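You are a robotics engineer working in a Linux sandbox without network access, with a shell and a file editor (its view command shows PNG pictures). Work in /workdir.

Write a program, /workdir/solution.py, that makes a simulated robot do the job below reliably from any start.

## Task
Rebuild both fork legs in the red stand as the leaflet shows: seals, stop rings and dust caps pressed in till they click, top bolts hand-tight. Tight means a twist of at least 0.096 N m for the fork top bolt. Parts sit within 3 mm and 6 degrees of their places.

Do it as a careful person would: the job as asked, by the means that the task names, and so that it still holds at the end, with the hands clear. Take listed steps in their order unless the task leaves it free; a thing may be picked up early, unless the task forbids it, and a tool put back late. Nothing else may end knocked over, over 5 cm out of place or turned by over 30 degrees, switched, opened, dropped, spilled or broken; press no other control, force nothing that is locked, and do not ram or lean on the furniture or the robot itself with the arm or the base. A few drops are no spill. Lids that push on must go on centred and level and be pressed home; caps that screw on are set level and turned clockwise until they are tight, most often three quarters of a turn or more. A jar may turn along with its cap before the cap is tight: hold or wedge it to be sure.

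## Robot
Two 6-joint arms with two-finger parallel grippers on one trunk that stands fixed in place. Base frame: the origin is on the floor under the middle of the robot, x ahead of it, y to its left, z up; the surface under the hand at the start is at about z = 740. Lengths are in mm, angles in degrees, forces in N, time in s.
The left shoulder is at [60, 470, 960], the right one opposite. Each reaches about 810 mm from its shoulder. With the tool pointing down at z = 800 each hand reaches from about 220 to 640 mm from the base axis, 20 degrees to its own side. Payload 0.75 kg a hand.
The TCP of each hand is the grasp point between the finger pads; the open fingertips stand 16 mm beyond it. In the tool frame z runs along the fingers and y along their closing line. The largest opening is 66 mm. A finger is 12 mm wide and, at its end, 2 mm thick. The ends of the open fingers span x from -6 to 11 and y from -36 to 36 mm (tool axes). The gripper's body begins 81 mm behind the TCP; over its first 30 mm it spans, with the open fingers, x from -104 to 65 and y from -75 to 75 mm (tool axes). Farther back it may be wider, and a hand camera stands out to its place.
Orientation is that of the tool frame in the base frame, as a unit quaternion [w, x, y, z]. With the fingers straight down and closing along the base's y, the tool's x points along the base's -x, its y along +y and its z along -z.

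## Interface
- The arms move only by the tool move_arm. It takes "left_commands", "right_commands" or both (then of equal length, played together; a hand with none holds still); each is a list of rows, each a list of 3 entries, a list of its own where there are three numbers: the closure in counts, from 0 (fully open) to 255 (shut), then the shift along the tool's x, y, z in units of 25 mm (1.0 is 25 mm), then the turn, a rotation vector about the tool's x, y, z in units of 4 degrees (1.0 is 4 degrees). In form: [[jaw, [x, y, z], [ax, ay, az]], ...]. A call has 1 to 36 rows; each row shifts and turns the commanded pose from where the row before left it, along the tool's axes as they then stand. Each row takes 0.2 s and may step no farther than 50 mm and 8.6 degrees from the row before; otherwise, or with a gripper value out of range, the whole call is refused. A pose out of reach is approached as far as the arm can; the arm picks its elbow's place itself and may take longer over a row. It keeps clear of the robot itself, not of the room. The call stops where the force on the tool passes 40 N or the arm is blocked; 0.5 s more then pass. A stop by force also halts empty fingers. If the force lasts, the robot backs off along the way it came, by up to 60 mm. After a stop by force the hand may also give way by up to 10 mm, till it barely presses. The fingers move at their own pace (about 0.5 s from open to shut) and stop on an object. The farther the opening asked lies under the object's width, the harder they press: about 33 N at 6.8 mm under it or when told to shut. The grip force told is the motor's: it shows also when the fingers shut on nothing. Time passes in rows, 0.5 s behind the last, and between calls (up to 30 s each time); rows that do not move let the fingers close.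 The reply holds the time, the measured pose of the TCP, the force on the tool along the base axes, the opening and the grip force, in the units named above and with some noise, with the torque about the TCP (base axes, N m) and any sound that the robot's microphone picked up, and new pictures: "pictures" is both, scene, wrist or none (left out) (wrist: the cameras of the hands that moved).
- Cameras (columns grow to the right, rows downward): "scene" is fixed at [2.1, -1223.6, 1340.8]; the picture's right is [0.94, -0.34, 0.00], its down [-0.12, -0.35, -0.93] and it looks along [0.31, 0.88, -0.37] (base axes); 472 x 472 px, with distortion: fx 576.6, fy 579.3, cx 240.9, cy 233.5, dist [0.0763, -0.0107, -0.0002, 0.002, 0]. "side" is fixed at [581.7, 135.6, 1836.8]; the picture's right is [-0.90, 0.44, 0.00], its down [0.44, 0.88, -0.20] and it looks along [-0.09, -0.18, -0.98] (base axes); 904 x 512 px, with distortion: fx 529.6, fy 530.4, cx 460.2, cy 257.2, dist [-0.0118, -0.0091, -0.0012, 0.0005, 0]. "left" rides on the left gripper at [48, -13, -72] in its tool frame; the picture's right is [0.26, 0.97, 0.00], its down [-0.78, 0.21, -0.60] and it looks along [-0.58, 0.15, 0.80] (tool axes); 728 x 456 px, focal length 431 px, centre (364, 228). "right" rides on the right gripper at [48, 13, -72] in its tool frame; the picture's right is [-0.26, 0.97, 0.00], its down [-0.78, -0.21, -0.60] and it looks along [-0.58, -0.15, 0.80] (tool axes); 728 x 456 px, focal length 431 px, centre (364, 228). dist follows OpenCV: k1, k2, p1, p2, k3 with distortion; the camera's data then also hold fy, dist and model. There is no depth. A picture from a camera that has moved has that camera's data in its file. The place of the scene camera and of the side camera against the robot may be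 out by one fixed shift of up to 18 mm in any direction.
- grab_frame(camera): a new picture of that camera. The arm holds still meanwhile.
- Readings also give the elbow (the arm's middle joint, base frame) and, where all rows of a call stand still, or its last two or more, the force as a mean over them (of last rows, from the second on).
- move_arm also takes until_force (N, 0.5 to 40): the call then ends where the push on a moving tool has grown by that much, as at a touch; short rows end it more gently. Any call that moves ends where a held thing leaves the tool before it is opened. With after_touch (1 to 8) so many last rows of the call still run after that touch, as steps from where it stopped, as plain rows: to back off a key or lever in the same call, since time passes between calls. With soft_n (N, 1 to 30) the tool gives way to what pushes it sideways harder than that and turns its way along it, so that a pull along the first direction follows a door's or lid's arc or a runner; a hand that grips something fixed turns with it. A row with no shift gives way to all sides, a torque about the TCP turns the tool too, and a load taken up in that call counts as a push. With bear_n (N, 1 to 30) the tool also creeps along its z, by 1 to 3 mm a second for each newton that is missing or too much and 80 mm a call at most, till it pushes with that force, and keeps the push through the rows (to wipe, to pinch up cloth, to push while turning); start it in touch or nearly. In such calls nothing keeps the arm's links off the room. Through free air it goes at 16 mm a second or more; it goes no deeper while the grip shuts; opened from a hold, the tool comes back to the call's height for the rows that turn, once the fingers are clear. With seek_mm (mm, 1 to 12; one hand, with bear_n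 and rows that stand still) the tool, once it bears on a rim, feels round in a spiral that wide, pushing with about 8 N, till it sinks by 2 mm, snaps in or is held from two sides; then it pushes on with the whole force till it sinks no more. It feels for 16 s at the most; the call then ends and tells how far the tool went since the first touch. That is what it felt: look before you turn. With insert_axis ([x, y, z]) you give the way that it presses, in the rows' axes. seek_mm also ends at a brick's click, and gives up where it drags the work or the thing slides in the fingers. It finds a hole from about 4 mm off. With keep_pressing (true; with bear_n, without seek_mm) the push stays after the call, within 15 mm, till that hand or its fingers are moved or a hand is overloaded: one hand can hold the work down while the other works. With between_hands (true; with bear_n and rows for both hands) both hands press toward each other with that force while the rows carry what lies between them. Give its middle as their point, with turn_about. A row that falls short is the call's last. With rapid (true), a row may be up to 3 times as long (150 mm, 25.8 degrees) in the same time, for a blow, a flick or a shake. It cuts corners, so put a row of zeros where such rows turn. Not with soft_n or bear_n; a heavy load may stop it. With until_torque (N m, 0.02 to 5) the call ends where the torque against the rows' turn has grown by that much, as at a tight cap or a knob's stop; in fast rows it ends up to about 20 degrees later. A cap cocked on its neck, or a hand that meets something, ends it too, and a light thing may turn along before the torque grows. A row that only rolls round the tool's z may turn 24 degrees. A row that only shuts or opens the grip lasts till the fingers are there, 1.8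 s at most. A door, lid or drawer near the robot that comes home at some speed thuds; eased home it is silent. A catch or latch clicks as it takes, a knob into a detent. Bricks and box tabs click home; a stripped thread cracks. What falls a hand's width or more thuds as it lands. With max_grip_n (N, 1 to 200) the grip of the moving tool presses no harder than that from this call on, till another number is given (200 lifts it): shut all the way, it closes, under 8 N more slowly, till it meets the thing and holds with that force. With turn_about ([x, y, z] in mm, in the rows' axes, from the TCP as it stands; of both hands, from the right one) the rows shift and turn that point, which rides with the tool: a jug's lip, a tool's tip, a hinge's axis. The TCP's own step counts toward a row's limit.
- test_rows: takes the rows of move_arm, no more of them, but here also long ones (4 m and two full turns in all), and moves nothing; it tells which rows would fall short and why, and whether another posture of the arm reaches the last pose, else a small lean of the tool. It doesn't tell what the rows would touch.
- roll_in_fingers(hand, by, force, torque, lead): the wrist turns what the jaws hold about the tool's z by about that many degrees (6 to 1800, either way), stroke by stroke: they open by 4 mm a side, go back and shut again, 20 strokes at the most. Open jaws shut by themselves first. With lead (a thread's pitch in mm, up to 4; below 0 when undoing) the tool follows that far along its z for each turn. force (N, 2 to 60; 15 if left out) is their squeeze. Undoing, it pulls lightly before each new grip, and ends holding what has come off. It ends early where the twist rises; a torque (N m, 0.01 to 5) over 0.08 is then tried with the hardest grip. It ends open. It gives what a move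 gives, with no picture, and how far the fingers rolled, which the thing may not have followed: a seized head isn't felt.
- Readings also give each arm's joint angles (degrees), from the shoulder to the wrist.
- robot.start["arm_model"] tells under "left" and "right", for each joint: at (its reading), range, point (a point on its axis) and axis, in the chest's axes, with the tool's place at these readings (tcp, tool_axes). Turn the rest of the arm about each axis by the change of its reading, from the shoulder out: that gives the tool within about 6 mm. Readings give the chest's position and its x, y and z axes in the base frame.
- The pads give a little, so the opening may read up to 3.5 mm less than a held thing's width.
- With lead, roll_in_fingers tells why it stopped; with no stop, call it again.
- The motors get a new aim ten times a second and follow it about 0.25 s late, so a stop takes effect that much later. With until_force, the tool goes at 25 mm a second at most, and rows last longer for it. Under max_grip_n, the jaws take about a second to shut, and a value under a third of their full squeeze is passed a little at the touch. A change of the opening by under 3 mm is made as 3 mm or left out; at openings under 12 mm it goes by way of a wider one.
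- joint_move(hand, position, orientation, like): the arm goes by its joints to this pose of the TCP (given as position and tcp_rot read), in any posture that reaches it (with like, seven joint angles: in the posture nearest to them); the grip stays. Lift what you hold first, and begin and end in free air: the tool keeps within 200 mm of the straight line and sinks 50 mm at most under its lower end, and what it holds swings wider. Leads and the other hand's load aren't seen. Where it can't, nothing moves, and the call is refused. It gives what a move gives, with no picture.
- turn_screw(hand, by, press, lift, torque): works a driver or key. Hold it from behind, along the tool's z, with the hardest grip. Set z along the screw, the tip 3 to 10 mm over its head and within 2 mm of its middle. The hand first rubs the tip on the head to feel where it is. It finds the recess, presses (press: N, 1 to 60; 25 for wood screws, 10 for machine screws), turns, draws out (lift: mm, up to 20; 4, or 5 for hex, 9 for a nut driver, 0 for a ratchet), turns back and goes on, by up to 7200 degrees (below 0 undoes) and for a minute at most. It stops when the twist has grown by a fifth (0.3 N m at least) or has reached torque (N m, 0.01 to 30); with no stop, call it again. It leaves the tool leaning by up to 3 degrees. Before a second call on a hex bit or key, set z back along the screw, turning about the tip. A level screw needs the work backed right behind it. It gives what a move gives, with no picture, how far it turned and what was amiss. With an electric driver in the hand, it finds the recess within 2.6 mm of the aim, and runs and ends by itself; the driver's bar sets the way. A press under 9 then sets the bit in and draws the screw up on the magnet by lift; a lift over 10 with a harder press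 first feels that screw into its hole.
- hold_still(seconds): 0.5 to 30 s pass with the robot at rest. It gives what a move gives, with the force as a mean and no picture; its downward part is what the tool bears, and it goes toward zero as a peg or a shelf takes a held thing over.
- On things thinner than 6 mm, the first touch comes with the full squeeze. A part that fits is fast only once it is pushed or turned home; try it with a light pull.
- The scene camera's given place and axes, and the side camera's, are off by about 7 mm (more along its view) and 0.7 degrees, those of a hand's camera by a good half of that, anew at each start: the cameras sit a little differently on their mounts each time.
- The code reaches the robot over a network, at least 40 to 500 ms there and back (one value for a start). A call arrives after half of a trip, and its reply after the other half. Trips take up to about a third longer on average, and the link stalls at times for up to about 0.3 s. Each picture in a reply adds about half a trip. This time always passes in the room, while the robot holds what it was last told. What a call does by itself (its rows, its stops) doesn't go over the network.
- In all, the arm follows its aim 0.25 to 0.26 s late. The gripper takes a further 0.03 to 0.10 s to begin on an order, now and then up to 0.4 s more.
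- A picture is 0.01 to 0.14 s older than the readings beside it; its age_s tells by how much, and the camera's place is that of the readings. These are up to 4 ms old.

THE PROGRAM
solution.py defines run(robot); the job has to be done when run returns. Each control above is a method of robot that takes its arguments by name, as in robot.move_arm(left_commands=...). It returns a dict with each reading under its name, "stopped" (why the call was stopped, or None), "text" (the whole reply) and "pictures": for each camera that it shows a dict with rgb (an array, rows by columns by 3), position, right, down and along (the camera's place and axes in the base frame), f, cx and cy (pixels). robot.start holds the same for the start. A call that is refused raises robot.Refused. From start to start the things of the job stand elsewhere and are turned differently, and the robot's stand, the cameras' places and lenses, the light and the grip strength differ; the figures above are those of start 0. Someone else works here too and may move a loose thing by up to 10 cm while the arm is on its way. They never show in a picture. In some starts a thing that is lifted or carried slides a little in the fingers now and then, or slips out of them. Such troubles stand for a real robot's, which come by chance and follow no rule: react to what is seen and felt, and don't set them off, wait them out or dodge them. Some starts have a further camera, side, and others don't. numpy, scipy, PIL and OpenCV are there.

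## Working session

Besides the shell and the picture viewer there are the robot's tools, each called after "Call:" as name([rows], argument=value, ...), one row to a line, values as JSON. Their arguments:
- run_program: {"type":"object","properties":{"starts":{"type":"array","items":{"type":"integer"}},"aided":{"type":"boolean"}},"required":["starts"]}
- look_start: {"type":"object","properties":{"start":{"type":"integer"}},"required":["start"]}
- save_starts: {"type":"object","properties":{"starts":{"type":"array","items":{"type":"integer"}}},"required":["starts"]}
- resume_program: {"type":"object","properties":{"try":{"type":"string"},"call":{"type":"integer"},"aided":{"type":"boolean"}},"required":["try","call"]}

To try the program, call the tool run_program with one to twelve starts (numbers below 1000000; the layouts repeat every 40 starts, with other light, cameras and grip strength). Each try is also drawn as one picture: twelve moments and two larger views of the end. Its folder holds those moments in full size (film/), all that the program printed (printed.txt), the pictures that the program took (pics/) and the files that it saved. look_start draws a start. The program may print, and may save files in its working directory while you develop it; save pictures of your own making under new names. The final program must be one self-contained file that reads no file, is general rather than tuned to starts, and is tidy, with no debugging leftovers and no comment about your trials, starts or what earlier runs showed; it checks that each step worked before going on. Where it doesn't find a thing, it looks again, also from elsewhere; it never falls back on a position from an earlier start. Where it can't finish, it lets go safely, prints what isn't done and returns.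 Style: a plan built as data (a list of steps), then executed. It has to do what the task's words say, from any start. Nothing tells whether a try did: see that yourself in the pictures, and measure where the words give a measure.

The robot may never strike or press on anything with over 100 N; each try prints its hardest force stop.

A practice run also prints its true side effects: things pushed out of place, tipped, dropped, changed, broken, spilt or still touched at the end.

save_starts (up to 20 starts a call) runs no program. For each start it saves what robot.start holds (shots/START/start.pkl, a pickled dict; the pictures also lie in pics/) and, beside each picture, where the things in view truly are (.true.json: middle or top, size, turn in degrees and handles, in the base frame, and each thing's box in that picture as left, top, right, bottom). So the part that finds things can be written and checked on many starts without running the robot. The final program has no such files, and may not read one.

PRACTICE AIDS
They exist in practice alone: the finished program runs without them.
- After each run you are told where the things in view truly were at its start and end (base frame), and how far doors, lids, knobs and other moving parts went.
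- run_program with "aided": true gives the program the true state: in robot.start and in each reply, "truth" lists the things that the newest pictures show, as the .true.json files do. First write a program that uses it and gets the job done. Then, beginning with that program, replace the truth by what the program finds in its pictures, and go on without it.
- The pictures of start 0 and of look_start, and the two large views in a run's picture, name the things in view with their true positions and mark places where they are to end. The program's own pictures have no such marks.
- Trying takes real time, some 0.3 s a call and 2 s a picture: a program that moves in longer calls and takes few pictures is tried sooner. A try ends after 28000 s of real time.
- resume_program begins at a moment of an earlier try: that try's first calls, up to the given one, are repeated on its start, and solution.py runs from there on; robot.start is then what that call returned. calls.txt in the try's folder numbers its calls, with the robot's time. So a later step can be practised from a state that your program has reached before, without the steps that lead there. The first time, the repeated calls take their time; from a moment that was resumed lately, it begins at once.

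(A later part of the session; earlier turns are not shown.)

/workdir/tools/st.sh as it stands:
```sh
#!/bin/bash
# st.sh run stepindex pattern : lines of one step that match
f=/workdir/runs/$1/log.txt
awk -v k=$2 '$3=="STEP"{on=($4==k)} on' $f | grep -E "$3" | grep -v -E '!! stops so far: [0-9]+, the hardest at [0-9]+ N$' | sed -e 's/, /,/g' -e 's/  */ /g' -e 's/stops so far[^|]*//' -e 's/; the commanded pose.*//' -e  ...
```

View /workdir/view/a.png

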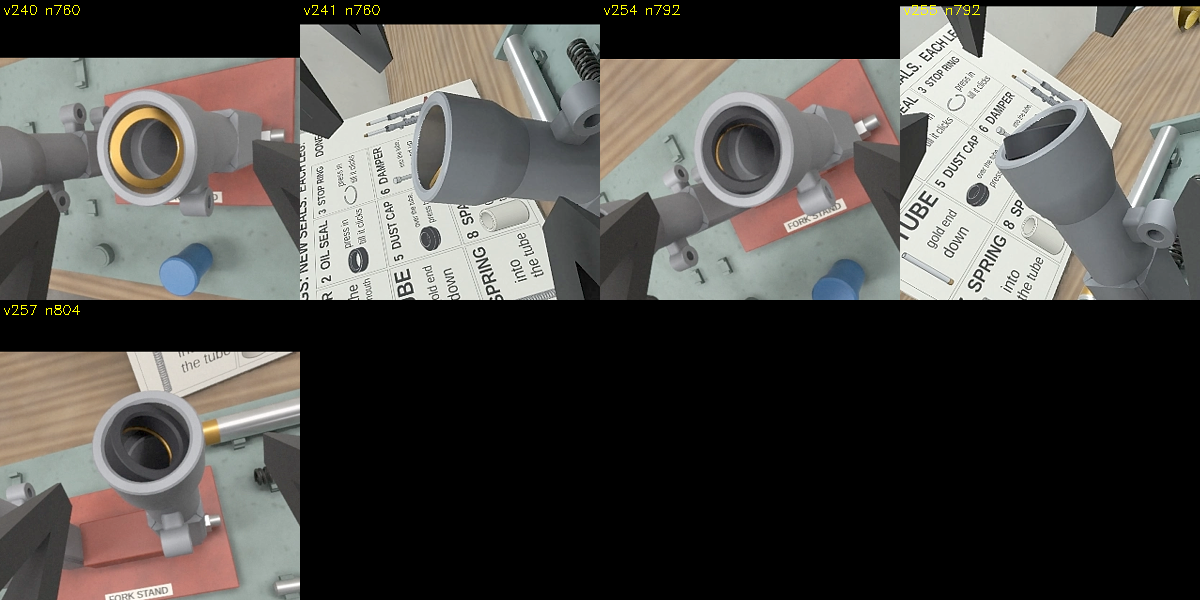

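```bash
cd /workdir; sed -n 78,100p src/15_shapes.py; cat src/70_fetching.py; grep -n 'SURE\b' src/*.py | head; grep -n 'def pose_costs' -A48 src/65_grasps.py
```

```text
        return joined([super().edges(eye), (points[clear], tangents[clear])])


SHAPES = {
    "leg": Shape((13.3, 900, 0), (19, 900, 0), (19, 918, 0), (24, 935, 1), (24, 960.2, 1), (23.3, 961, 0),
                 (20, 961, 1), (19, 959.5, 0), (19, 939.5, 0), (13.3, 939.5, 0)),
    "tube top": Shape((11.05, 1036, 0), (13, 1036, 0), (13, 1065.3, 1), (12.2, 1066, 0), (11.05, 1066, 1)),
    "capped leg": Shape((0, 918, 0), (19, 918, 0), (24, 935, 1), (24, 960.2, 1), (22.5, 962.5, 0), (22.5, 968.3, 1),
                        (16, 973.5, 1), (13, 973.5, 0), (13, 1030, 0), (0, 1030, 0)),
    "driver": Shape((0, -30, 0), (17.7, -30, 1), (17.7, 18, 0), (21, 18, 1), (21, 28.5, 1), (19.25, 30, 1), (0, 30, 0)),
    "washer": Shape((13.9, -0.8, 0), (18, -0.8, 0), (18, 0.8, 1), (13.9, 0.8, 1)),
    "seal": Shape((13.4, -5, 1), (18.5, -5, 1), (18.5, 5, 1), (14.45, 5, 1), (13.4, 3, 0)),
    "ring": Shape((16.9, -0.6, 0), (17.95, -0.6, 0), (17.95, 0, 1), (16.9, 0, 1)),
    "tube": Shape((11, -130, 0), (12.2, -129.6, 1), (13, -128.8, 0), (13.05, -126.3, 1), (13.05, -111, 1), (13, -111, 0),
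                  (13, 129.3, 1), (12.2, 130, 0), (11.05, 130, 1)),
    "cap": Shape((13.5, -8.5, 1), (17.6, -8.5, 1), (18.3, -7.5, 0), (18.3, -2.5, 0), (22.5, -2.5, 1), (22.5, 3.3, 1),
                 (16, 8.5, 1), (13.5, 8.5, 1)),
    "damper": Shape((0, -50, 0), (6.1, -50, 1), (6.1, 38, 0), (10.2, 38, 1), (10.3, 41.5, 1), (10.3, 46.5, 1),
                    (10, 50, 1), (0, 50, 0)),
    "spring": Shape((6.8, -59.4, 0), (8.5, -60, 1), (9, -59, 0), (9, 59.2, 1), (8.5, 60, 0), (6.8, 59.4, 1), pitch=7.5),
    "spacer": Shape((7.2, -13, 1), (10, -13, 1), (10, 13, 1), (7.1, 13, 1)),
    "bolt": HexHeaded((0, -12.5, 0), (9.6, -12.5, 1), (10.42, -11.7, 0), (10.42, -1.2, 0), (13, -1.2, 1), (13, 0.9, 1),
                      (12.3, 1.5, 0), (9.9, 1.5, 0), (9.9, 11.5, 0), (9.0, 12.5, 0), (0, 12.5, 0)),
# ---------------------------------------------------------------------------------------------------- fetching parts

STOCK = dict({kind: 2 for kind in HANDLING}, driver=1)
SURE, SEEN = 0.6, 0.45
SURE_OF = {"ring": 0.45, "damper": 0.52, "spring": 0.55, "spacer": 0.68}
PINCH = frame([2.0, 0, 8])
PAD_GIVE = 0.35
SKEWS, RELAY_COST = (0, 20, -20, 30, -30, 40, -40), 9.0
BY_THE_THREAD = np.array([grasp(*way, 2) for way in itertools.product(range(118, 151, 4), (0, 180), (-3, -6, -9))])
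# How far a part is tipped and how high it is over the floor when it is let go, from the best way to the last resort.
RELEASES = ((0, 0), (7, 0), (14, 1), (24, 4), (40, 15))


def spread_of(arm):
    """How far the held part may have shifted and turned about the pinch."""
    lean = HANDLING[arm.held.kind].lean
    return np.array([2.0, 0.5, 2.0, lean, 6.0, lean])


def squeeze_of(arm):
    """How the fingers, whose pads give a little, make a held rubber ring oval, as a stretch of its own frame."""
    if not HANDLING[arm.held.kind].gap:
        return np.eye(3)
    across = unit(arm.held.pose[1, :3] * [1, 1, 0])
    width = arm.gap + PAD_GIVE * arm.grip_force
    return np.eye(3) - max(0.0, 1 - width / (2 * arm.held.shape.radius)) * np.outer(across, across)


class Porter(Crew):
    """Knows where the loose parts lie, and takes them up and puts them down."""

    def __init__(self, robot):
        super().__init__(robot)
        self.fitted, self.driver_home = set(), None

    def missing(self, kind):
        held = [arm.held for arm in self.arms.values() if arm.held]
        return (STOCK[kind] - sum(part.kind == kind for part in self.room.parts + held)
                - sum((hand, kind) in self.fitted for hand in HANDS))

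    def note(self, fits):
        """Notes the surest of some sightings (part, by how much it is surer than need be), as far as parts are missing."""
        for part, surplus in sorted(fits, key=lambda fit: -fit[1]):
            if surplus > 0 and self.missing(part.kind) > 0 and not taken(part.place, self.room.parts):
                self.room.add(part)

    def census(self, views, kinds, low=TABLE_LOW, high=TABLE_HIGH):
        """Notes the missing parts of these kinds that the views show, at their homes or anywhere else."""
        for home in self.room.homes:
            if home.kind in kinds and not taken(home.place, self.room.parts):
                others = bodies_near(home.place, self.room.parts)
                part, sureness = refit(best_views(views, home.pose, others), home.kind, home.pose, others, 1.0, 0.5)
                self.note([(Part(home.kind, home.pose) if norm(part.place - home.place) < 2.5 else part, sureness - SEEN)])
        self.note([(part, sureness - SURE_OF.get(kind, SURE)) for kind in kinds if self.missing(kind) > 0
                   for part, sureness in spot(views, kind, low, high, self.room.parts)])

    def take_stock(self):
        """Finds the kit and all its loose parts."""
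        views = [view for arm in self.arms.values() for view in self.survey(arm)]
        self.room.parts = [part for part in self.room.parts if part.place[2] > RIM - 30]
        self.census(views, STOCK)
        for kind in STOCK:
            self.search(kind)

    def search(self, kind, around=None):
        """Looks for the missing parts of a kind: round a place, all over the table, and last for such as lean on something."""
        cells, all_views = floor_cells(TABLE_LOW + 30, TABLE_HIGH - 30), []
        apart = norm((cells - (DRIVER_HOME if around is None else around))[:, :2])
        for radius, distance in ((125, 270), (300, 320), (900, 360))[2 * (around is None):]:
            for arm in sorted(self.arms.values(), key=lambda arm: norm(cells[apart.argmin()] - arm.base)):
                own = cells[(apart < radius) & (cells[:, 1] * SIDE[arm.hand] > -70)]
                if self.missing(kind) <= 0 or len(own) < 10:
                    continue
                self.park(arm.other)
                self.unanchor(arm)
                views, margin = [], 25 + SHAPES[kind].top
                for view in self.sweep(arm, own, distance):
                    views.append(view)
                    self.census(views, [kind], own[:, :2].min(0) - margin, own[:, :2].max(0) + margin)
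                    if self.missing(kind) <= 0:
                        return
                all_views += views
        for part, sureness in spot_leaning(all_views, kind, self.room.parts) if SHAPES[kind].length < 30 else ():
            self.note([(part, sureness - SURE_OF.get(kind, SURE))])
            if self.missing(kind) <= 0:
                return

    def sight(self, arm, part):
        """Looks at a part from near by and corrects its pose. A part that is not there any more counts as lost."""
        view, = self.look(arm)
        tubes = [Part("tube", frame(LEG[hand] + Z * (TUBE_TOP - SHAPES["tube"].top))) for hand in HANDS
                 if (hand, "tube") in self.fitted]
        others = bodies_near(part.place, tubes + [other for other in self.room.parts if other is not part])
        if view.shows(carry(part.pose, circle(part.shape.radius / 2)), others).mean() < 0.25 and part.kind != "tube":
            return
        level = abs(part.pose[2, 2]) > 0.996 or (abs(part.pose[2, 2]) < 0.02 and part.kind in HOLDERS)
        found, sureness = refit([view], part.kind, part.pose, others, 2.0, 0.7 if level else 4.0, (26, 9, 4, 2))
        if sureness < SEEN:
            self.mislay(arm, part, "the %s is not where it was" % part.kind)
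        part.pose = found.pose

    def mislay(self, arm, part, why):
        """Takes a loose part for lost, so that it is looked for anew."""
        self.room.parts.remove(part)
        arm.lost = part
        raise Trouble(why)

    def approach(self, arm, part, wish):
        """Brings the open hand before a part and looks at it. Gives the best pick, if there is one."""
        for attempt in range(5):
            pick, expected = plan_pick(arm, part, wish), part.pose
            if np.isinf(pick.cost):
                return None
            arm.jaw = jaw_for(pick.gap)
            arm.shunned.append(arm.joints_for(part.pose @ pick.grasp))
            if arm.travel_to_any([arm.joints_for(drawn_back(part.pose @ pick.grasp, ENTRY))]):
                self.sight(arm, part)
                knuckle = carry(pick.grasp, -Z * 22)
                if norm(carry(part.pose, knuckle) - carry(expected, knuckle)) < 4 + 2 * attempt:
                    return pick
                arm.shunned.pop()
        return None

    def take(self, arm, part, wish):
        """Picks a part up in the best way, which is shunned from then on if it fails. Tells whether there is a way at all."""
        self.park(arm.other)
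        self.unanchor(arm)
        pick = self.approach(arm, part, wish)
        if pick is None:
            return False
        arm.glide(drawn_back(part.pose @ pick.grasp, HOVER), 12)
        self.sight(arm, part)
        goal = part.pose @ pick.grasp
        tips = carry(goal, finger_balls(pick.gap)[:, :3])
        grazing = self.room.distance(tips, [part] + [(hand, part.kind) for hand in HANDS]).min() < 1.0
        goal = shifted(goal, Z * 2 * grazing)
        arm.glide(shifted(drawn_back(goal, 1), Z), 7)
        arm.settle(goal, PINCH[:3, 3], 0.8, 1.2, 10, height=0.6)
        if grazing:
            arm.dip(PINCH[:3, 3], 4)
        self.grip(arm, part)
        arm.rise(45)
        self.find_in_hand(arm, self.look(arm))
        arm.shunned.pop()
        self.room.homes = [home for home in self.room.homes if norm(home.place - part.place) > 10]
        return True

    def grip(self, arm, part):
        """Shuts the fingers on a part, which draws its axis into their middle plane."""
        handling, pose = HANDLING[part.kind], inverse(arm.pose) @ part.pose
        if handling.either_end and pose[2, 2] > 0:
            pose = pose @ UPSIDE_DOWN
        if part.kind == "driver" and self.driver_home is None:
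            self.driver_home = part.pose if part.pose[2, 2] > 0.99 else frame(DRIVER_HOME)
        middle, axis = pose[:3, 3], pose[:3, 2]
        pinched = middle + axis * ((PINCH[:3, 3] - middle) @ axis)
        straight = frame(pinched * [1, 0, 1], turn_onto(axis, axis * [1, 0, 1]))
        self.room.parts.remove(part)
        arm.held = Part(part.kind, straight @ shifted(pose, -pinched))
        if part.kind in SOFT:
            arm.set_gap(handling.width + 1.5, 2, max_grip_n=handling.force)
        arm.set_gap(handling.gap, 3, max_grip_n=handling.force)
        if arm.gap > handling.width if handling.gap else not arm.feels_held():
            arm.lose()

    def find_in_hand(self, arm, views, others=()):
        """Measures how the held part sits in the fingers, also when it has swung or slid in them. Tells whether it is seen."""
        kind, tool = arm.held.kind, views[0].tool
        pivot = tool @ PINCH

        def fitted(guess):
            pose, share, count = fit_body(views, arm.held.shape, guess, spread_of(arm), pivot, others, (25, 8, 4, 2),
                                          squeeze_of(arm))
            return (0.6 * share + 0.4 * likeness(views, kind, pose, others)) * (count > 15), share, pose

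        sureness, share, pose = fitted(tool @ arm.held.pose)
        if sureness < 0.62:
            guesses = [shifted(pivot @ frame(np.zeros(3), about(1, swing)) @ inverse(PINCH) @ arm.held.pose, -Z * slide)
                       for slide in (0, 5, 10) for swing in (0, 7, -7, 15, -15, 28, -28) if slide or swing]
            guesses.sort(key=lambda guess: -likeness(views, kind, guess, others))
            best = max(map(fitted, guesses[:2]), key=lambda fit: fit[0])
            if best[0] > max(0.55 if others else 0.42, sureness + 0.08) and best[1] > share:
                sureness, _, pose = best
        if not arm.feels_held() and (sureness < 0.4 or not HANDLING[kind].gap):
            arm.lose()
        if sureness > 0.35:
            arm.held.pose = inverse(tool) @ pose
        return sureness > 0.35

    def let_go(self, arm):
        """Opens the fingers and takes the hand away. Gives the part as it was at that moment."""
        part, arm.held = Part(arm.held.kind, arm.pose @ arm.held.pose), None
        arm.set_gap(release_gap(part.kind), 2)
        self.room.parts.append(part)
        arm.clear_off()
        return part

    def rests(self, arm, kind):
        """Poses in which a part can be laid aside on an arm's half of the tray: in its holder, or where there is most room."""
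        if kind in HOLDERS and not taken(holder_pose(kind, arm.hand)[:3, 3], self.room.parts):
            return [holder_pose(kind, arm.hand)]
        cells = floor_cells((320, 40), (540, 340)) * [1, SIDE[arm.hand], 1]
        around = np.array([circle(radius, 0, 20) for radius in range(0, 70, 5)])
        room = np.cumprod((self.room.distance(cells[:, None, None] + around) > 5.5).all(2), 1).sum(1)
        spots = [cells[np.argmax(room - norm(cells[:, :2] - [x, y * SIDE[arm.hand]]) / 40)] for x, y in ((420, 250), (340, 70))]
        return [shifted(pose, np.r_[spot[:2], TRAY]) for spot in spots for pose in attitudes(kind) if pose[2, 2] > -0.5]

    def shared_rests(self, arm, kind):
        """Poses that both arms reach: upright on the strip of table in front of the tray or, for a bolt, lying on the tray."""
        shape, side = SHAPES[kind], SIDE[arm.hand]
        rests = [frame([TRAY_LOW[0] - shape.radius - 2, y * side, TABLE - shape.bottom]) for y in (60, 110) if shape.length < 30]
        if kind == "bolt":
            rests += [shifted(pose, [350, 70 * side, TRAY]) for pose in attitudes(kind) if abs(pose[2, 2]) < 0.5]
        return [rest for rest in rests
                if not any(taken(point, self.room.parts) for point in rest[:3, 3] + circle(shape.radius + 8))]

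    @staticmethod
    def leant(arm, poses, lean):
        """Poses of the held part, tipped so that the fingers point more steeply down, and no lower than they were."""
        tools = poses @ inverse(arm.held.pose)
        headings = about(2, np.degrees(np.arctan2(tools[..., 1, 2], tools[..., 0, 2])))
        tipped = frame(poses[..., :3, 3], headings @ about(1, lean) @ np.swapaxes(headings, -1, -2) @ poses[..., :3, :3])
        outline = carry(inverse(arm.held.pose), arm.load[:, :3])
        sunk = (poses[..., 2, :3] @ outline.T).min(-1) - (tipped[..., 2, :3] @ outline.T).min(-1)
        return shifted(tipped, Z * np.maximum(sunk, 0)[..., None])

    def set_down(self, arm, rests):
        """Puts the held part down at the handiest of some poses, tipped only if it must be, and looks whether it stays."""
        kind, angles = arm.held.kind, np.arange(-180, 180, 6)
        self.park(arm.other)
        self.unanchor(arm)
        resting = np.array([turned_about(rest, angles) for rest in rests]).reshape(-1, 4, 4)
        given = np.tile(np.abs(angles) / 4 * (kind == "driver"), len(rests)) + 3 * (resting[:, 2, 2] < 0.5)
        poses = np.array([shifted(self.leant(arm, resting, lean), Z * drop) for lean, drop in RELEASES])
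        tools, posts = poses @ inverse(arm.held.pose), [(hand, kind) for hand in HANDS if kind in THIN]
        cost = pose_costs(arm, [tools, shifted(tools, Z * 45)], release_gap(kind), posts, -4.0,
                          given=given + np.sum(RELEASES, 1)[:, None])
        if np.isinf(cost.min()):
            raise Trouble("the %s hand finds no way to put the %s down" % (arm.hand, kind))
        best = np.unravel_index(cost.argmin(), cost.shape)
        if not arm.travel_to_any([arm.joints_for(shifted(tools[best], Z * 45))]):
            raise Trouble("the %s hand cannot get to where it would put the %s down" % (arm.hand, kind))
        self.find_in_hand(arm, self.look(arm))
        goal = poses[best] @ inverse(arm.held.pose)
        goal = shifted(goal, Z * max(0.0, -1 - self.room.distance(carry(goal, finger_balls(arm.gap)[:, :3]), posts).min()))
        arm.glide(shifted(goal, Z * 6))
        arm.settle(goal, arm.held.place, 1.0, 1.5, 5, hover=(2.5, 9))
        for _ in range(2):
            if arm.above(goal, arm.held.place) > 1.5:
                arm.dip(arm.held.place, arm.above(goal, arm.held.place) + 1)
        part = self.let_go(arm)
        part.pose = resting[best[1]]
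        self.room.homes.append(Part(kind, part.pose))
        self.sight(arm, part)

    def put_aside(self, arm):
        """Puts the driver back where it stood, and any other part where it can be taken up anew."""
        if arm.held.kind == "driver":
            self.set_down(arm, [self.driver_home])
            self.driver_home = None
        else:
            self.set_down(arm, self.rests(arm, arm.held.kind))

    def relays(self, arm, part, wish):
        """The ways to move a part, with either hand and in any grasp, to where the arm can take it as it wishes."""
        grasps = grasps_of(part.kind, ALL_TILTS)[0]
        costs = np.zeros(len(grasps))
        if part.kind == "bolt":
            grasps, costs = np.vstack([grasps, BY_THE_THREAD]), np.r_[costs, np.full(len(BY_THE_THREAD), 15)]
        rests = self.rests(arm, part.kind) + self.shared_rests(arm, part.kind)
        handy = np.array([plan_pick(arm, Part(part.kind, rest), wish).cost for rest in rests])
        skews = SKEWS if part.shape.length < 30 and abs(part.pose[2, 2]) < 0.5 else SKEWS[:1]
        for porter in (arm, arm.other):
            reach = [plan_pick(porter, part, Wish(grasps, costs, skew)).cost for skew in skews]
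            for k in np.flatnonzero(np.isfinite(handy + min(reach))):
                carrying = Wish(grasps, costs + set_down_costs(porter, part.kind, grasps, rests[k]), skews[np.argmin(reach)])
                yield handy[k] + plan_pick(porter, part, carrying).cost + RELAY_COST, porter, carrying, rests[k]

    def make_handy(self, arm, part, wish):
        """Moves a part to a better place first where that costs less than to take it as it lies. Gives the part."""
        direct = plan_pick(arm, part, wish).cost
        if np.isinf(direct) or (part.shape.length < 30 and direct > wish.costs.min() + 2 * RELAY_COST):
            for cost, porter, carrying, rest in sorted(self.relays(arm, part, wish), key=lambda relay: relay[0])[:4]:
                if cost < direct and self.take(porter, part, carrying):
                    self.set_down(porter, [rest])
                    return self.room.parts[-1]
        return part

    def fetch(self, arm, kind, spot):
        """Takes up a part so that the arm can then hold it upright at a spot."""
        for hand in self.arms.values():
            if hand.held and (hand is not arm or hand.held.kind != kind):
                self.put_aside(hand)
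        if arm.held:
            return
        grasps, costs = grasps_of(kind)
        wish = Wish(grasps, costs + set_down_costs(arm, kind, grasps_of(kind, swung=True)[0], frame(spot)))
        if not any(part.kind == kind for part in self.room.parts):
            self.search(kind)
        parts = [part for part in self.room.parts if part.kind == kind]
        if not parts:
            raise Trouble("no %s is to be seen" % kind)
        part = max(parts, key=lambda part: (part.place[2] > 900, part.place[1] * SIDE[arm.hand]))
        part = self.make_handy(arm, part, wish)
        if not self.take(arm, part, wish):
            self.mislay(arm, part, "the %s hand finds no way to take the %s" % (arm.hand, kind))
src/70_fetching.py:4:SURE, SEEN = 0.6, 0.45
src/70_fetching.py:54:        self.note([(part, sureness - SURE_OF.get(kind, SURE)) for kind in kinds if self.missing(kind) > 0
src/70_fetching.py:84:            self.note([(part, sureness - SURE_OF.get(kind, SURE))])
src/75_fitting.py:323:        if sureness > SURE_ON_MOUTH.get(kind, SURE) and sticks_out(found):
src/75_fitting.py:331:        elif sureness > SURE:
src/75_fitting.py:366:        if sureness > SURE + 0.04 and cap.place[2] < TUBE_TOP - 8:
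70:def pose_costs(arm, stages, gap, skip=(), fingers=1.0, body=3.0, given=0.0):
71-    """The cost of each of many ways, each given as a few tool poses that the arm has to pass."""
72-    joints = [arm.joints_for(poses) for poses in stages]
73-    cost = given + posture_cost(joints[0]) + arm.dislike(joints[0])
74-    for q in joints[1:]:
75-        cost = np.where((joint_room(q) < -2) | (np.abs(q - joints[0]).max(-1) > 60), np.inf, cost)
76-    cost = cost + (np.maximum(STRETCHED_OUT + 4 - np.min(joints, 0)[..., 2], 0) / 4.5) ** 2
77-    crowding = np.zeros(cost.shape)
78-    for q in joints:
79-        open_ways = np.isfinite(cost + crowding)
80-        if open_ways.any():
81-            centres, radii = arm.balls(q[open_ways], gap, loaded=False)
82-            clear = arm.room.distance(centres, skip) - radii
83-            crowding[open_ways] = np.maximum(crowding[open_ways], crowding_cost(clear, fingers, body))
84-    return cost + crowding
85-
86-
87-def grasps_of(kind, tilts=TILTS, swung=False):
88-    """The ways to hold a kind of part, and how much each differs from the best way."""
89-    handling = HANDLING[kind]
90-    ways = list(itertools.product(tilts, (0, 180), handling.heights))
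91-    camera_below = -1.0 if kind == "bolt" else 2.5
92-    return (np.array([grasp(tilt - swung * handling.swing * (height > 30), roll, height, handling.ahead)
93-                      for tilt, roll, height in ways]),
94-            np.array([((tilt - handling.tilt) / 14) ** 2 + camera_below * (roll == 0) + handling.heights.index(height)
95-                      for tilt, roll, height in ways]))
96-
97-
98-def release_gap(kind):
99-    return min(FULL_GAP, HANDLING[kind].width + 11)
100-
101-
102-def set_down_costs(arm, kind, grasps, pose):
103-    """What it costs, with each grasp, to hold a part at a pose, turned about its own axis as is best."""
104-    poses = turned_about(pose, np.arange(0, 360, 6))[None] @ grasps[:, None]
105-    skip = [(hand, kind) for hand in HANDS if kind in THIN]
106-    return pose_costs(arm, [poses, shifted(poses, Z * 25)], release_gap(kind), skip).min(1)
107-
108-
109-@dataclass
110-class Wish:
111-    """The grasps that would do and what each costs later on. A skewed grasp takes a lying part as if it lay turned."""
112-    grasps: np.ndarray
113-    costs: np.ndarray
114-    skew: float = 0.0
115-
116-
117-@dataclass
118-class Pick:
```

```bash
cd /workdir; for r in runs/062_*; do echo "$(basename $r) $(grep CHECKPOINT $r/log.txt | tail -1 | cut -c1-90) calls $(wc -l < $r/calls.txt) pics $(ls $r/pics | wc -l) first $(stat -c %y $r/solution.py | cut -c12-19) film $(stat -c %y $r/film.png | cut -c12-19) state0 $(stat -c %y $r/state0.pkl | cut -c12-19)"; done; for r in runs/05[5-9]_* runs/06[01]_*; do echo "$(basename $r) $(grep CHECKPOINT $r/log.txt | tail -1 | cut -c1-90) film $(stat -c %y $r/film.png | cut -c12-19)"; done; cat tools/build.py; grep -n 'def posture_cost' -A14 src/65_grasps.py; grep -n 'HANDLING = ' -A16 src/*.py
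```

```text
062_start243 1109   3316  CHECKPOINT 17 call 1109 real 4690 cpu 398 calls 1292 pics 864 first 02:20:09 film 00:00:00 state0 02:25:55
062_start245 1099   3204  CHECKPOINT 17 call 1099 real 4665 cpu 270 calls 1349 pics 898 first 02:18:36 film 00:00:00 state0 02:22:45
062_start247 1029   3035  CHECKPOINT 17 call 1029 real 4591 cpu 259 calls 1256 pics 862 first 02:19:25 film 00:00:00 state0 02:24:15
062_start249  983   2663  CHECKPOINT 17 call 983 real 3974 cpu 244 calls 1215 pics 842 first 02:18:36 film 00:00:00 state0 02:22:29
062_start256 1105   2969  CHECKPOINT 17 call 1105 real 4543 cpu 264 calls 1351 pics 834 first 02:20:05 film 00:00:00 state0 02:25:28
062_start257 1089   3135  CHECKPOINT 17 call 1089 real 4467 cpu 272 calls 1356 pics 886 first 02:19:26 film 00:00:00 state0 02:26:31
062_start261 1105   3126  CHECKPOINT 17 call 1105 real 4553 cpu 271 calls 1601 pics 912 first 02:20:07 film 00:00:00 state0 02:25:42
062_start262  992   2841  CHECKPOINT 12 call 992 real 4283 cpu 216 calls 1280 pics 796 first 02:19:23 film 00:00:00 state0 02:24:59
062_start263 1055   3392  CHECKPOINT 17 call 1055 real 4816 cpu 265 calls 1205 pics 816 first 02:20:08 film 00:00:00 state0 02:25:34
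062_start264  760   2014  CHECKPOINT 10 call 760 real 3186 cpu 199 calls 1589 pics 1154 first 02:18:26 film 00:00:00 state0 02:23:59
062_start269 1158   3578  CHECKPOINT 17 call 1158 real 5354 cpu 261 calls 1407 pics 874 first 02:19:13 film 00:00:00 state0 02:24:52
062_start277  984   2839  CHECKPOINT 17 call 984 real 4073 cpu 257 calls 1206 pics 818 first 02:18:33 film 00:00:00 state0 02:24:14
055_start121  277    771  CHECKPOINT 13 call 277 real 721 cpu 75 film 00:00:00
055_start124  365   1055  CHECKPOINT 13 call 365 real 922 cpu 91 film 00:00:00
055_start128  448   1235  CHECKPOINT 13 call 448 real 1143 cpu 90 film 00:00:00
055_start130  260    825  CHECKPOINT 12 call 260 real 646 cpu 86 film 00:00:00
055_start131  506   1224  CHECKPOINT 13 call 506 real 1207 cpu 105 film 00:00:00
055_start133  113    417  CHECKPOINT 4 call 113 real 331 cpu 45 film 00:00:00
055_start136  323    866  CHECKPOINT 13 call 323 real 762 cpu 73 film 00:00:00
055_start138  378    972  CHECKPOINT 13 call 378 real 826 cpu 85 film 00:00:00
055_start142   99    332  CHECKPOINT 4 call 99 real 292 cpu 38 film 00:00:00
055_start149  109    395  CHECKPOINT 4 call 109 real 320 cpu 39 film 00:00:00
056_start128  film 00:00:00
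057_start161  212    622  CHECKPOINT 13 call 212 real 551 cpu 58 film 00:00:00
057_start164  201    671  CHECKPOINT 13 call 201 real 530 cpu 51 film 00:00:00
057_start168  233    647  CHECKPOINT 13 call 233 real 573 cpu 57 film 00:00:00
057_start170  280    793  CHECKPOINT 12 call 280 real 703 cpu 64 film 00:00:00
057_start171  226    662  CHECKPOINT 13 call 226 real 535 cpu 55 film 00:00:00
057_start173  256    698  CHECKPOINT 13 call 256 real 623 cpu 66 film 00:00:00
057_start182  117    402  CHECKPOINT 4 call 117 real 296 cpu 40 film 00:00:00
057_start189  225    729  CHECKPOINT 13 call 225 real 581 cpu 53 film 00:00:00
058_start164  168    562  CHECKPOINT 5 call 168 real 504 cpu 50 film 00:00:00
058_start168  193    608  CHECKPOINT 5 call 193 real 511 cpu 60 film 00:00:00
058_start170  110    399  CHECKPOINT 4 call 110 real 326 cpu 42 film 00:00:00
058_start173  159    458  CHECKPOINT 5 call 159 real 403 cpu 45 film 00:00:00
058_start182  189    617  CHECKPOINT 5 call 189 real 513 cpu 49 film 00:00:00
058_start190  109    366  CHECKPOINT 4 call 109 real 289 cpu 38 film 00:00:00
058_start191  177    613  CHECKPOINT 5 call 177 real 501 cpu 57 film 00:00:00
058_start192  219    633  CHECKPOINT 5 call 219 real 568 cpu 55 film 00:00:00
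058_start193  113    383  CHECKPOINT 4 call 113 real 321 cpu 42 film 00:00:00
058_start194  173    519  CHECKPOINT 5 call 173 real 471 cpu 52 film 00:00:00
059_start170  233    664  CHECKPOINT 5 call 233 real 580 cpu 60 film 00:00:00
059_start182  216    664  CHECKPOINT 5 call 216 real 537 cpu 63 film 00:00:00
059_start190  152    504  CHECKPOINT 5 call 152 real 429 cpu 54 film 00:00:00
059_start192  153    459  CHECKPOINT 5 call 153 real 415 cpu 51 film 00:00:00
059_start193  216    655  CHECKPOINT 5 call 216 real 610 cpu 63 film 00:00:00
059_start195  158    528  CHECKPOINT 5 call 158 real 465 cpu 52 film 00:00:00
059_start196  145    439  CHECKPOINT 5 call 145 real 395 cpu 48 film 00:00:00
060_start130 1267   4111  CHECKPOINT 13 call 1267 real 2992 cpu 267 film 00:00:00
060_start142  694   2082  CHECKPOINT 10 call 694 real 2056 cpu 128 film 00:00:00
060_start147 1134   3100  CHECKPOINT 17 call 1134 real 3492 cpu 179 film 00:00:00
060_start149 1091   3282  CHECKPOINT 17 call 1091 real 2888 cpu 203 film 00:00:00
060_start151 1001   2783  CHECKPOINT 17 call 1001 real 3189 cpu 173 film 00:00:00
060_start153 1244   3768  CHECKPOINT 17 call 1244 real 4214 cpu 204 film 00:00:00
060_start155 1209   3143  CHECKPOINT 17 call 1209 real 3792 cpu 187 film 00:00:00
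060_start156  661   1836  CHECKPOINT 11 call 661 real 1902 cpu 219 film 00:00:00
060_start158 1300   3222  CHECKPOINT 11 call 1300 real 3929 cpu 210 film 00:00:00
060_start159 1148   2993  CHECKPOINT 17 call 1148 real 3683 cpu 209 film 00:00:00
061_start203 1054   3088  CHECKPOINT 17 call 1054 real 3593 cpu 396 film 00:00:00
061_start205 1150   3317  CHECKPOINT 17 call 1150 real 4685 cpu 250 film 00:00:00
061_start210 1164   3219  CHECKPOINT 17 call 1164 real 4401 cpu 225 film 00:00:00
061_start214 1034   2921  CHECKPOINT 17 call 1034 real 4089 cpu 240 film 00:00:00
061_start219 1243   3668  CHECKPOINT 17 call 1243 real 4971 cpu 310 film 00:00:00
061_start220 1060   2932  CHECKPOINT 17 call 1060 real 4048 cpu 317 film 00:00:00
061_start222 1372   3890  CHECKPOINT 17 call 1372 real 5365 cpu 447 film 00:00:00
061_start226 1119   3276  CHECKPOINT 17 call 1119 real 4454 cpu 250 film 00:00:00
061_start228 1112   2876  CHECKPOINT 17 call 1112 real 4394 cpu 232 film 00:00:00
061_start229 1099   3003  CHECKPOINT 17 call 1099 real 4419 cpu 220 film 00:00:00
061_start234 1116   3274  CHECKPOINT 17 call 1116 real 4712 cpu 303 film 00:00:00
061_start236  981   2943  CHECKPOINT 17 call 981 real 4068 cpu 288 film 00:00:00
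import glob,sys,os
def source(upto='99'): return '\n\n'.join(open(f).read() for f in sorted(glob.glob('/workdir/src/*.py')) if f.split('/')[-1][:2]<=upto)
if __name__=='__main__':
    a=sys.argv[1:]
    if a and a[0]=='dev':   # dev [last] [run first]
        text=source()+'\nLAST=%s; RESUME=%r; FIRST=%s; SKIP=%r; CAP=%s\n'%(a[1] if len(a)>1 else 99,a[2] if len(a)>2 else None,a[3] if len(a)>3 else 0,os.environ.get('SKIP','').split(),os.environ.get('CAP',4500))+open('/workdir/exp/devlog.py').read()
    elif a: text=source('79')+'\n\n'+'\n\n'.join(open(f).read() for f in a)
    else: text=source()
    compile(text,'solution','exec'); open('/workdir/solution.py','w').write(text)
57:def posture_cost(q):
58-    """Postures near a joint's end, with the elbow stretched or the wrist straight, are less exact."""
59-    room = joint_room(q)
60-    return np.where(room < 0, np.inf, 0.25 * np.maximum(12 - room, 0) + (np.maximum(75 - q[..., 2], 0) / 18) ** 2
61-                    + (np.maximum(32 - q[..., 4], 0) / 10) ** 2)
62-
63-
64-def crowding_cost(clear, fingers, body):
65-    """Grows as the fingers and the rest of the arm come near to things, and is infinite under the given least room."""
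66-    near, rest = clear[:, :FINGERS].min(1) - fingers, clear[:, FINGERS:].min(1) - body
67-    return np.where((near < 0) | (rest < 0), np.inf, np.maximum(3 - near, 0) ** 2 / 3 + np.maximum(10 - rest, 0) ** 2 / 30)
68-
69-
70-def pose_costs(arm, stages, gap, skip=(), fingers=1.0, body=3.0, given=0.0):
71-    """The cost of each of many ways, each given as a few tool poses that the arm has to pass."""
src/65_grasps.py:21:HANDLING = {
src/65_grasps.py-22-    "washer": Handling(36, (-2.5, -0.8), 1, 40, force=15, either_end=True),
src/65_grasps.py-23-    "seal": Handling(37, (0,), 2, 45, gap=32),
src/65_grasps.py-24-    "ring": Handling(36, (-2.5, -0.6), 1, 40, force=12, either_end=True),
src/65_grasps.py-25-    "driver": Handling(35.4, (-14,), 6, 55),
src/65_grasps.py-26-    "tube": Handling(26, (-8, -25, 15, 45), 6, 62, swing=9),
src/65_grasps.py-27-    "cap": Handling(45, (-8, -5.2), 5, 52, force=1, lean=4),
src/65_grasps.py-28-    "damper": Handling(20.6, (39.5,), 3.5, 60),
src/65_grasps.py-29-    "spring": Handling(18, (8, -10, 40), 5.5, 60, either_end=True),
src/65_grasps.py-30-    "spacer": Handling(20, (0, 5), 2, 52, either_end=True),
src/65_grasps.py-31-    "bolt": Handling(22.4, (3,), 1, 55),
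src/65_grasps.py-32-}
src/65_grasps.py-33-TILTS, ALL_TILTS = np.arange(34, 91, 4), np.arange(34, 147, 8)
src/65_grasps.py-34-THIN, SOFT = ("washer", "ring"), ("seal", "cap")
src/65_grasps.py-35-UPSIDE_DOWN = frame(np.zeros(3), about(0, 180))
src/65_grasps.py-36-LOWEST_CORNER = {0: np.array([8.49, 0, 15.84]), 180: np.array([-1.27, 0, 15.84])}
src/65_grasps.py-37-FINGERS = len(finger_balls(0))grep: runs/056_start128/log.txt: No such file or directory
```

```bash
cd /workdir; for b in 061 062; do for r in runs/${b}_*; do echo "$(basename $r) sol $(stat -c %y $r/solution.py | cut -c12-19) log $(stat -c %y $r/log.txt | cut -c12-19) rec $(stat -c %y $r/record.pkl | cut -c12-19) dir $(stat -c %y $r | cut -c12-19) ctime film $(stat -c %z $r/film.png | cut -c12-19) calls $(stat -c %z $r/calls.txt | cut -c12-19)"; done; done; ls -la --time-style=full-iso view/a.png /tmp/src_062 | head -5; cat tools/dryrun.py | head -40; cat tools/state.py
```

```text
061_start203 sol 00:06:40 log 01:32:53 rec 01:31:21 dir 01:35:34 ctime film 01:35:34 calls 01:35:34
061_start205 sol 00:04:22 log 01:58:22 rec 01:57:03 dir 02:00:12 ctime film 02:00:11 calls 02:00:11
061_start210 sol 00:05:31 log 01:53:49 rec 01:52:21 dir 01:55:52 ctime film 01:55:51 calls 01:55:51
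061_start214 sol 00:06:46 log 01:49:57 rec 01:48:19 dir 01:52:07 ctime film 01:52:07 calls 01:52:07
061_start219 sol 00:04:21 log 01:58:53 rec 01:57:40 dir 02:00:31 ctime film 02:00:30 calls 02:00:30
061_start220 sol 00:05:25 log 01:42:50 rec 01:41:06 dir 01:45:04 ctime film 01:45:03 calls 01:45:03
061_start222 sol 00:06:47 log 02:01:36 rec 02:00:54 dir 02:04:24 ctime film 02:04:23 calls 02:04:23
061_start226 sol 00:05:21 log 01:50:58 rec 01:49:11 dir 01:53:04 ctime film 01:53:04 calls 01:53:04
061_start228 sol 00:05:30 log 01:49:47 rec 01:47:52 dir 01:52:03 ctime film 01:52:03 calls 01:52:03
061_start229 sol 00:04:22 log 01:49:13 rec 01:47:17 dir 01:51:19 ctime film 01:51:19 calls 01:51:19
061_start234 sol 00:04:23 log 01:57:05 rec 01:55:37 dir 01:58:44 ctime film 01:58:44 calls 01:58:44
061_start236 sol 00:06:42 log 01:38:23 rec 01:36:30 dir 01:40:39 ctime film 01:40:39 calls 01:40:39
062_start243 sol 02:20:09 log 04:07:12 rec 04:05:25 dir 04:09:39 ctime film 04:09:38 calls 04:09:38
062_start245 sol 02:18:36 log 04:14:09 rec 04:12:33 dir 04:15:43 ctime film 04:15:42 calls 04:15:42
062_start247 sol 02:19:25 log 04:08:20 rec 04:05:59 dir 04:10:25 ctime film 04:10:24 calls 04:10:24
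062_start249 sol 02:18:36 log 03:58:53 rec 03:57:03 dir 04:01:07 ctime film 04:01:07 calls 04:01:07
062_start256 sol 02:20:05 log 04:09:35 rec 04:07:41 dir 04:11:21 ctime film 04:11:21 calls 04:11:21
062_start257 sol 02:19:26 log 04:14:28 rec 04:12:56 dir 04:16:44 ctime film 04:16:44 calls 04:16:44
062_start261 sol 02:20:07 log 04:42:31 rec 04:41:16 dir 04:44:18 ctime film 04:44:17 calls 04:44:17
062_start262 sol 02:19:23 log 03:51:59 rec 03:51:55 dir 03:54:48 ctime film 03:54:47 calls 03:54:47
062_start263 sol 02:20:08 log 04:07:07 rec 04:04:43 dir 04:09:35 ctime film 04:09:34 calls 04:09:34
062_start264 sol 02:18:26 log 04:06:59 rec 04:06:54 dir 04:09:27 ctime film 04:09:26 calls 04:09:26
062_start269 sol 02:19:13 log 04:23:39 rec 04:22:24 dir 04:25:42 ctime film 04:25:42 calls 04:25:42
062_start277 sol 02:18:33 log 03:58:32 rec 03:56:31 dir 04:00:51 ctime film 04:00:50 calls 04:00:50
-rw-r--r-- 1 agent agent 667809 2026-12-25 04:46:07.941543437 +0000 view/a.png

/tmp/src_062:
total 164
drwxr-xr-x  2 agent agent  4096 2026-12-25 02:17:22.364400120 +0000 .
"""logic and reach test without vision or physics"""
exec(open('/workdir/tools/fakebot.py').read())
import collections,traceback
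KIND={'spring spacer':'spacer','fork oil seal':'seal','fork dust cap':'cap','fork top bolt':'bolt'}
def parts_of(k):
    d=kit(k); P=[Part(kind,holder_pose(kind,h)) for h in HANDS for kind in HOLDERS]+[Part('driver',frame(DRIVER_HOME))]
    for t in truth(k):
        if t['name'] in KIND:
            c=np.array(t['centre'])-d; R=np.eye(3)
            if t['tilt']>50: R=about(2,t['yaw']+(-90 if k==3 else 90))@about(1,t['tilt'])
            elif t['tilt']>1: R=about(1,-t['tilt']) if c[0]<400 else about(1,t['tilt'])
            P.append(Part(KIND[t['name']],frame(c,R)))
    rng=np.random.default_rng(k)
    for kind in ('cap','bolt','seal','spacer'):
        while sum(p.kind==kind for p in P)<2:
            c=np.array([rng.uniform(320,480),rng.uniform(-460,-110),0]); c[2]=floor_at(c[:2])-SHAPES[kind].bottom
            r=Room(); r.parts=P
            if r.distance(c[None]+Z*25+circle(30))[0:].min()>16 and not any(taken(c+e,P) for e in circle(32)) and abs(abs(c[1])-385)>32: P.append(Part(kind,frame(c)))
    return P
class Dry(FakeBot):
    def move_arm(s,**kw):
        r=super().move_arm(**kw)
        for h in HANDS:
            if s.jaw[h]==255: r[h+'_finger_gap']=s.width[h]
        if s.snap: r['text']='heard: snap'; s.snap=False
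        return r
def dry(k,verbose=False):
    d=kit(k); bot=Dry(k); bot.width={h:25.3 for h in HANDS}; bot.snap=False; m=Mechanic(bot); t0=time.time(); g=globals(); notes=[]
    for h in HANDS: m.calibrations[h]=Calibration(m.arms[h],d+[4,0,0])
    m.room.put_robot(-d); m.room.parts=parts_of(k)
    g['anchor']=lambda *a,**k:True; g['fit_together']=lambda v,kn,s,p,*a:p; g['refit']=lambda v,kind,p,*a,**k:(Part(kind,p),.55)
    View.__init__=lambda s,arm,p:s.__dict__.update(arm=arm,camera=arm.pose@arm.mount)
    m.find_in_hand=lambda *a:True; m.search=lambda *a:None; View.shows=lambda s,p,*a:np.ones(len(p),bool); m.find_cap=lambda *a:True
    grip=m.grip
    def grip2(arm,part): bot.width[arm.hand]=HANDLING[part.kind].width-1; grip(arm,part)
    m.grip=grip2
    def push(s,point,forces): bot.snap=len(forces)>1
    Arm.push=push
    def inspect(arm,part):
        leg=LEG[arm.hand]; kind=part.kind
from dev import *
import types
def load(run,index):
    class L(pickle.Unpickler):
        def persistent_load(s,i): return None if i in('robot','none') else globals()[i[6:]]
        def find_class(s,mod,name): return globals()[name] if name in globals() and not mod.startswith('numpy') else super().find_class(mod,name)
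    return L(open(f'/workdir/runs/{run}/state{index}.pkl','rb')).load()[0]
def last_view(run,n,hand):
    best=None
    with open(f'/workdir/runs/{run}/record.pkl','rb') as f:
        while True:
            try: s=pickle.load(f)
            except Exception: break
            if s['n']>n: break
            if s['hand']==hand: best=s
    return best
```

```bash
cd /workdir; for b in 060; do for r in runs/${b}_*; do echo "$(basename $r) sol $(stat -c %y $r/solution.py | cut -c12-19) log $(stat -c %y $r/log.txt | cut -c12-19) dir $(stat -c %y $r | cut -c12-19) calls $(wc -l < $r/calls.txt) pics $(ls $r/pics | wc -l)"; done; done; cat runs/062_start261/printed.txt | cut -c1-200; W=170 tools/st.sh 062_start261 17 'PRINT|make_handy|plan_pick|< take|lead_in|start_thread|screw_tight|set_down|search' | head -70
```

```text
060_start130 sol 22:06:11 log 22:57:36 dir 22:59:30 calls 1305 pics 1024
060_start142 sol 22:06:35 log 23:04:22 dir 23:06:02 calls 1350 pics 988
060_start147 sol 22:06:13 log 23:30:47 dir 23:32:38 calls 1381 pics 882
060_start149 sol 22:06:12 log 23:32:19 dir 23:35:44 calls 1518 pics 946
060_start151 sol 22:05:44 log 23:30:34 dir 23:31:51 calls 1421 pics 932
060_start153 sol 22:05:45 log 23:27:14 dir 23:29:25 calls 1392 pics 970
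060_start155 sol 22:06:38 log 23:35:33 dir 23:36:57 calls 1487 pics 914
060_start156 sol 22:06:09 log 22:55:16 dir 22:56:53 calls 1184 pics 980
060_start158 sol 22:05:45 log 23:22:36 dir 23:24:34 calls 1615 pics 1238
060_start159 sol 22:05:44 log 23:28:58 dir 23:30:13 calls 1394 pics 908
left leg, top bolt hand-tight: the left arm was stopped in row 9 (left hand): the held thing left the tool; the commanded pose is now the measured one
1105  > make_handy left bolt@[496.1,349.2,761.8]^[-0.3,-0.8]
1105  plan_pick left bolt@[496.1,349.2,761.8]^[-0.3,-0.8] -> cost 0.1 gap 38 tilt 62 roll 0
1105  < make_handy -> bolt@[496.1,349.2,761.8]^[-0.3,-0.8]
1106  plan_pick left bolt@[496.1,349.2,761.8]^[-0.3,-0.8] -> cost 0.1 gap 38 tilt 62 roll 0
1115  < take -> True
1115  > lead_in left
1130  < lead_in -> True
1130  > start_thread left
1552  PRINT left leg,top bolt hand-tight: the left arm was stopped in row 9 (left hand): the held thing left the tool
```

```bash
cd /workdir; for r in runs/062_* runs/061_start2{10,22,28,29}; do echo "== $(basename $r)"; for k in 3 12; do awk -v k=$k '$3=="STEP"{on=($4==k)} on' $r/log.txt | grep -E 'travel (left|right).*held|find_in_hand|PRINT' | head -3 | sed -e 's/  */ /g' | cut -c1-150; done; done 2>&1 | grep -E '==|travel|PRINT' | head -90
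```

```text
== 062_start243
 262 849 travel left -> None | q [-29, 20, 73, -60, 61, -102] gap 25.6/28.8 F [0, -1, -4] held [466.5, 62.4, 1114.1]^[-0.2, -0.6, 57.3] miss [0.2, 0.0
 860 2561 travel right -> None | q [62, 19, 74, -61, 57, -107] gap 25.5/28.9 F [3, 7, 0] held [463.6, -59.0, 1114.8]^[0.4, 0.0, 57.3] miss [0.2, 0.3, 
== 062_start245
 272 908 travel left -> None | q [-22, 19, 74, -60, 59, -110] gap 25.3/31.9 F [11, -4, 0] held [465.7, 61.2, 1115.1]^[-0.3, -0.7, 57.3] miss [0.0, 0.1
 871 2603 travel right -> None | q [37, 23, 70, 49, 35, 127] gap 25.5/31.9 F [-2, -1, -7] held [464.8, -59.0, 1111.9]^[0.4, 0.7, 57.3] miss [0.2, 0.4,
== 062_start247
 259 805 travel right -> None | q [60, 18, 75, -60, 71, -96] gap 25.6/31.7 F [7, 12, 2] held [463.8, -59.8, 1116.9]^[-0.0, -0.2, 57.3] miss [0.1, -0.2
 817 2448 travel left -> None | q [-38, 19, 74, -50, 44, -120] gap 25.2/31.7 F [11, -8, 1] held [466.6, 61.2, 1115.4]^[-0.1, -0.7, 57.3] miss [0.1, 0.
== 062_start249
 260 749 travel right -> None | q [60, 20, 72, -62, 73, -99] gap 25.5/28.1 F [5, 10, 2] held [464.0, -58.9, 1117.1]^[0.0, -0.4, 57.3] miss [0.1, 0.1, 
 775 2149 travel left -> None | q [-37, 19, 74, -55, 45, -114] gap 25.2/27.5 F [11, -7, 3] held [466.0, 62.3, 1114.0]^[-0.2, -0.6, 57.3] miss [0.3, 0.
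== 062_start256
 259 794 travel right -> None | q [52, 20, 72, -57, 60, -105] gap 25.3/32.0 F [6, 6, -1] held [463.6, -59.3, 1114.3]^[0.1, 0.1, 57.3] miss [0.2, 0.1, 
 878 2379 travel left -> None | q [-54, 23, 70, 50, 34, 120] gap 25.5/31.9 F [5, -7, 1] held [465.8, 59.7, 1114.5]^[0.2, -0.3, 57.3] miss [0.0, 0.3, -
== 062_start257
 301 964 travel right -> None | q [60, 18, 75, -59, 70, -94] gap 25.4/32.6 F [3, 1, -4] held [465.4, -59.4, 1115.0]^[-0.0, -0.2, 57.3] miss [0.0, 0.2,
 899 2634 travel left -> None | q [-37, 19, 74, -54, 43, -114] gap 25.3/33.4 F [4, -4, -3] held [466.7, 61.3, 1111.4]^[0.2, -0.9, 57.3] miss [0.0, 0.2
== 062_start261
 273 842 travel right -> None | q [53, 19, 73, -62, 70, -101] gap 25.5/28.4 F [5, 5, -3] held [463.5, -57.5, 1115.0]^[0.2, 0.0, 57.3] miss [0.3, 0.4, 
 891 2533 travel left -> None | q [-41, 30, 63, -60, 31, -112] gap 25.7/27.5 F [14, -9, -1] held [466.3, 61.2, 1113.8]^[0.1, -0.5, 57.3] miss [0.1, 0.
== 062_start262
 297 988 travel right -> None | q [23, 26, 71, 72, 33, 101] gap 25.5/32.9 F [12, 5, 0] held [465.6, -61.0, 1109.7]^[0.3, 0.5, 57.3] miss [-0.2, 0.4, 0
1025 2992 travel left -> None | q [-45, 42, 32, 32, 42, 144] gap 25.5/33.2 F [5, -8, 0] held [461.9, 58.0, 1113.9]^[-0.5, -1.0, 57.3] miss [-0.7, -0.7
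== 062_start263
 260 921 travel left -> None | q [-30, 20, 71, -57, 62, -104] gap 25.6/33.0 F [3, -2, -1] held [465.7, 62.0, 1118.9]^[-0.5, -0.4, 57.3] miss [0.1, -0.
 863 2808 travel right -> None | q [62, 19, 73, -61, 60, -105] gap 25.3/32.7 F [4, 4, -2] held [463.9, -59.4, 1117.9]^[0.2, -0.2, 57.3] miss [0.1, -0.
== 062_start264
 282 867 travel left -> None | q [-36, 19, 72, -33, 41, -137] gap 25.4/33.2 F [12, -7, 2] held [466.0, 61.8, 1112.9]^[0.2, -0.7, 57.3] miss [0.1, 0.2,
== 062_start269
 260 893 travel right -> None | q [46, 20, 75, -60, 55, -103] gap 25.5/32.8 F [3, 2, -3] held [463.8, -58.2, 1114.5]^[0.5, 0.1, 57.3] miss [0.1, 0.1, 
 923 2862 travel left -> None | q [-38, 37, 54, -70, 27, -107] gap 25.2/33.0 F [10, -7, -3] held [466.9, 60.6, 1109.8]^[0.2, -0.7, 57.3] miss [0.1, 0.
== 062_start277
 261 834 travel right -> None | q [58, 20, 72, -59, 85, -93] gap 25.5/33.1 F [-1, -4, -6] held [464.2, -58.5, 1115.6]^[0.4, -0.0, 57.3] miss [0.1, 0.1
 808 2370 travel left -> None | q [-46, 24, 67, -36, 34, -135] gap 25.2/32.9 F [9, -7, 0] held [466.3, 61.1, 1111.8]^[0.2, -0.8, 57.3] miss [0.1, 0.3,
== 061_start210
 272 927 travel right -> None | q [44, 26, 75, -95, 37, -82] gap 25.3/33.1 F [3, 2, -4] held [460.8, -59.4, 1124.3]^[-1.4, -0.5, 57.3] miss [0.4, -0.7
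 933 2630 travel left -> None | q [-49, 37, 53, 78, 27, 103] gap 25.3/33.2 F [0, -3, -3] held [466.8, 57.8, 1114.7]^[-0.7, -0.6, 57.3] miss [-0.1, 0.8
== 061_start222
 281 874 travel right -> None | q [23, 26, 71, 69, 33, 104] gap 25.6/33.6 F [12, 5, -2] held [464.7, -61.8, 1111.7]^[0.5, 0.5, 57.3] miss [-0.1, -0.0,
1169 3301 PRINT left leg, tube in, gold end down: the left arm does not get on
1174 3334 travel left -> None | q [-32, 38, 47, -54, 31, 52] gap 25.4/32.5 F [18, -9, -1] held [464.4, 59.7, 1110.9]^[-0.7, -1.3, 57.3] miss [-0.3, -0
== 061_start228
 266 732 travel right -> None | q [48, 24, 74, -72, 50, -97] gap 25.6/32.7 F [10, 11, 0] held [464.9, -59.7, 1110.6]^[0.6, 0.4, 57.3] miss [0.0, 0.3, 
 895 2349 travel left -> None | q [-34, 31, 63, -64, 33, -112] gap 25.4/33.2 F [3, -2, -4] held [465.6, 60.6, 1111.2]^[0.1, -1.0, 57.3] miss [0.0, 0.2
== 061_start229
 261 812 travel right -> None | q [46, 20, 75, -61, 55, -102] gap 25.4/33.0 F [-2, -4, -9] held [464.2, -60.1, 1112.8]^[0.5, 0.2, 57.3] miss [0.1, 0.2
 869 2438 travel left -> None | q [-38, 37, 55, -74, 27, -103] gap 25.4/32.8 F [15, -12, 0] held [464.8, 59.6, 1112.5]^[-0.3, -0.2, 57.3] miss [-0.1, 
```

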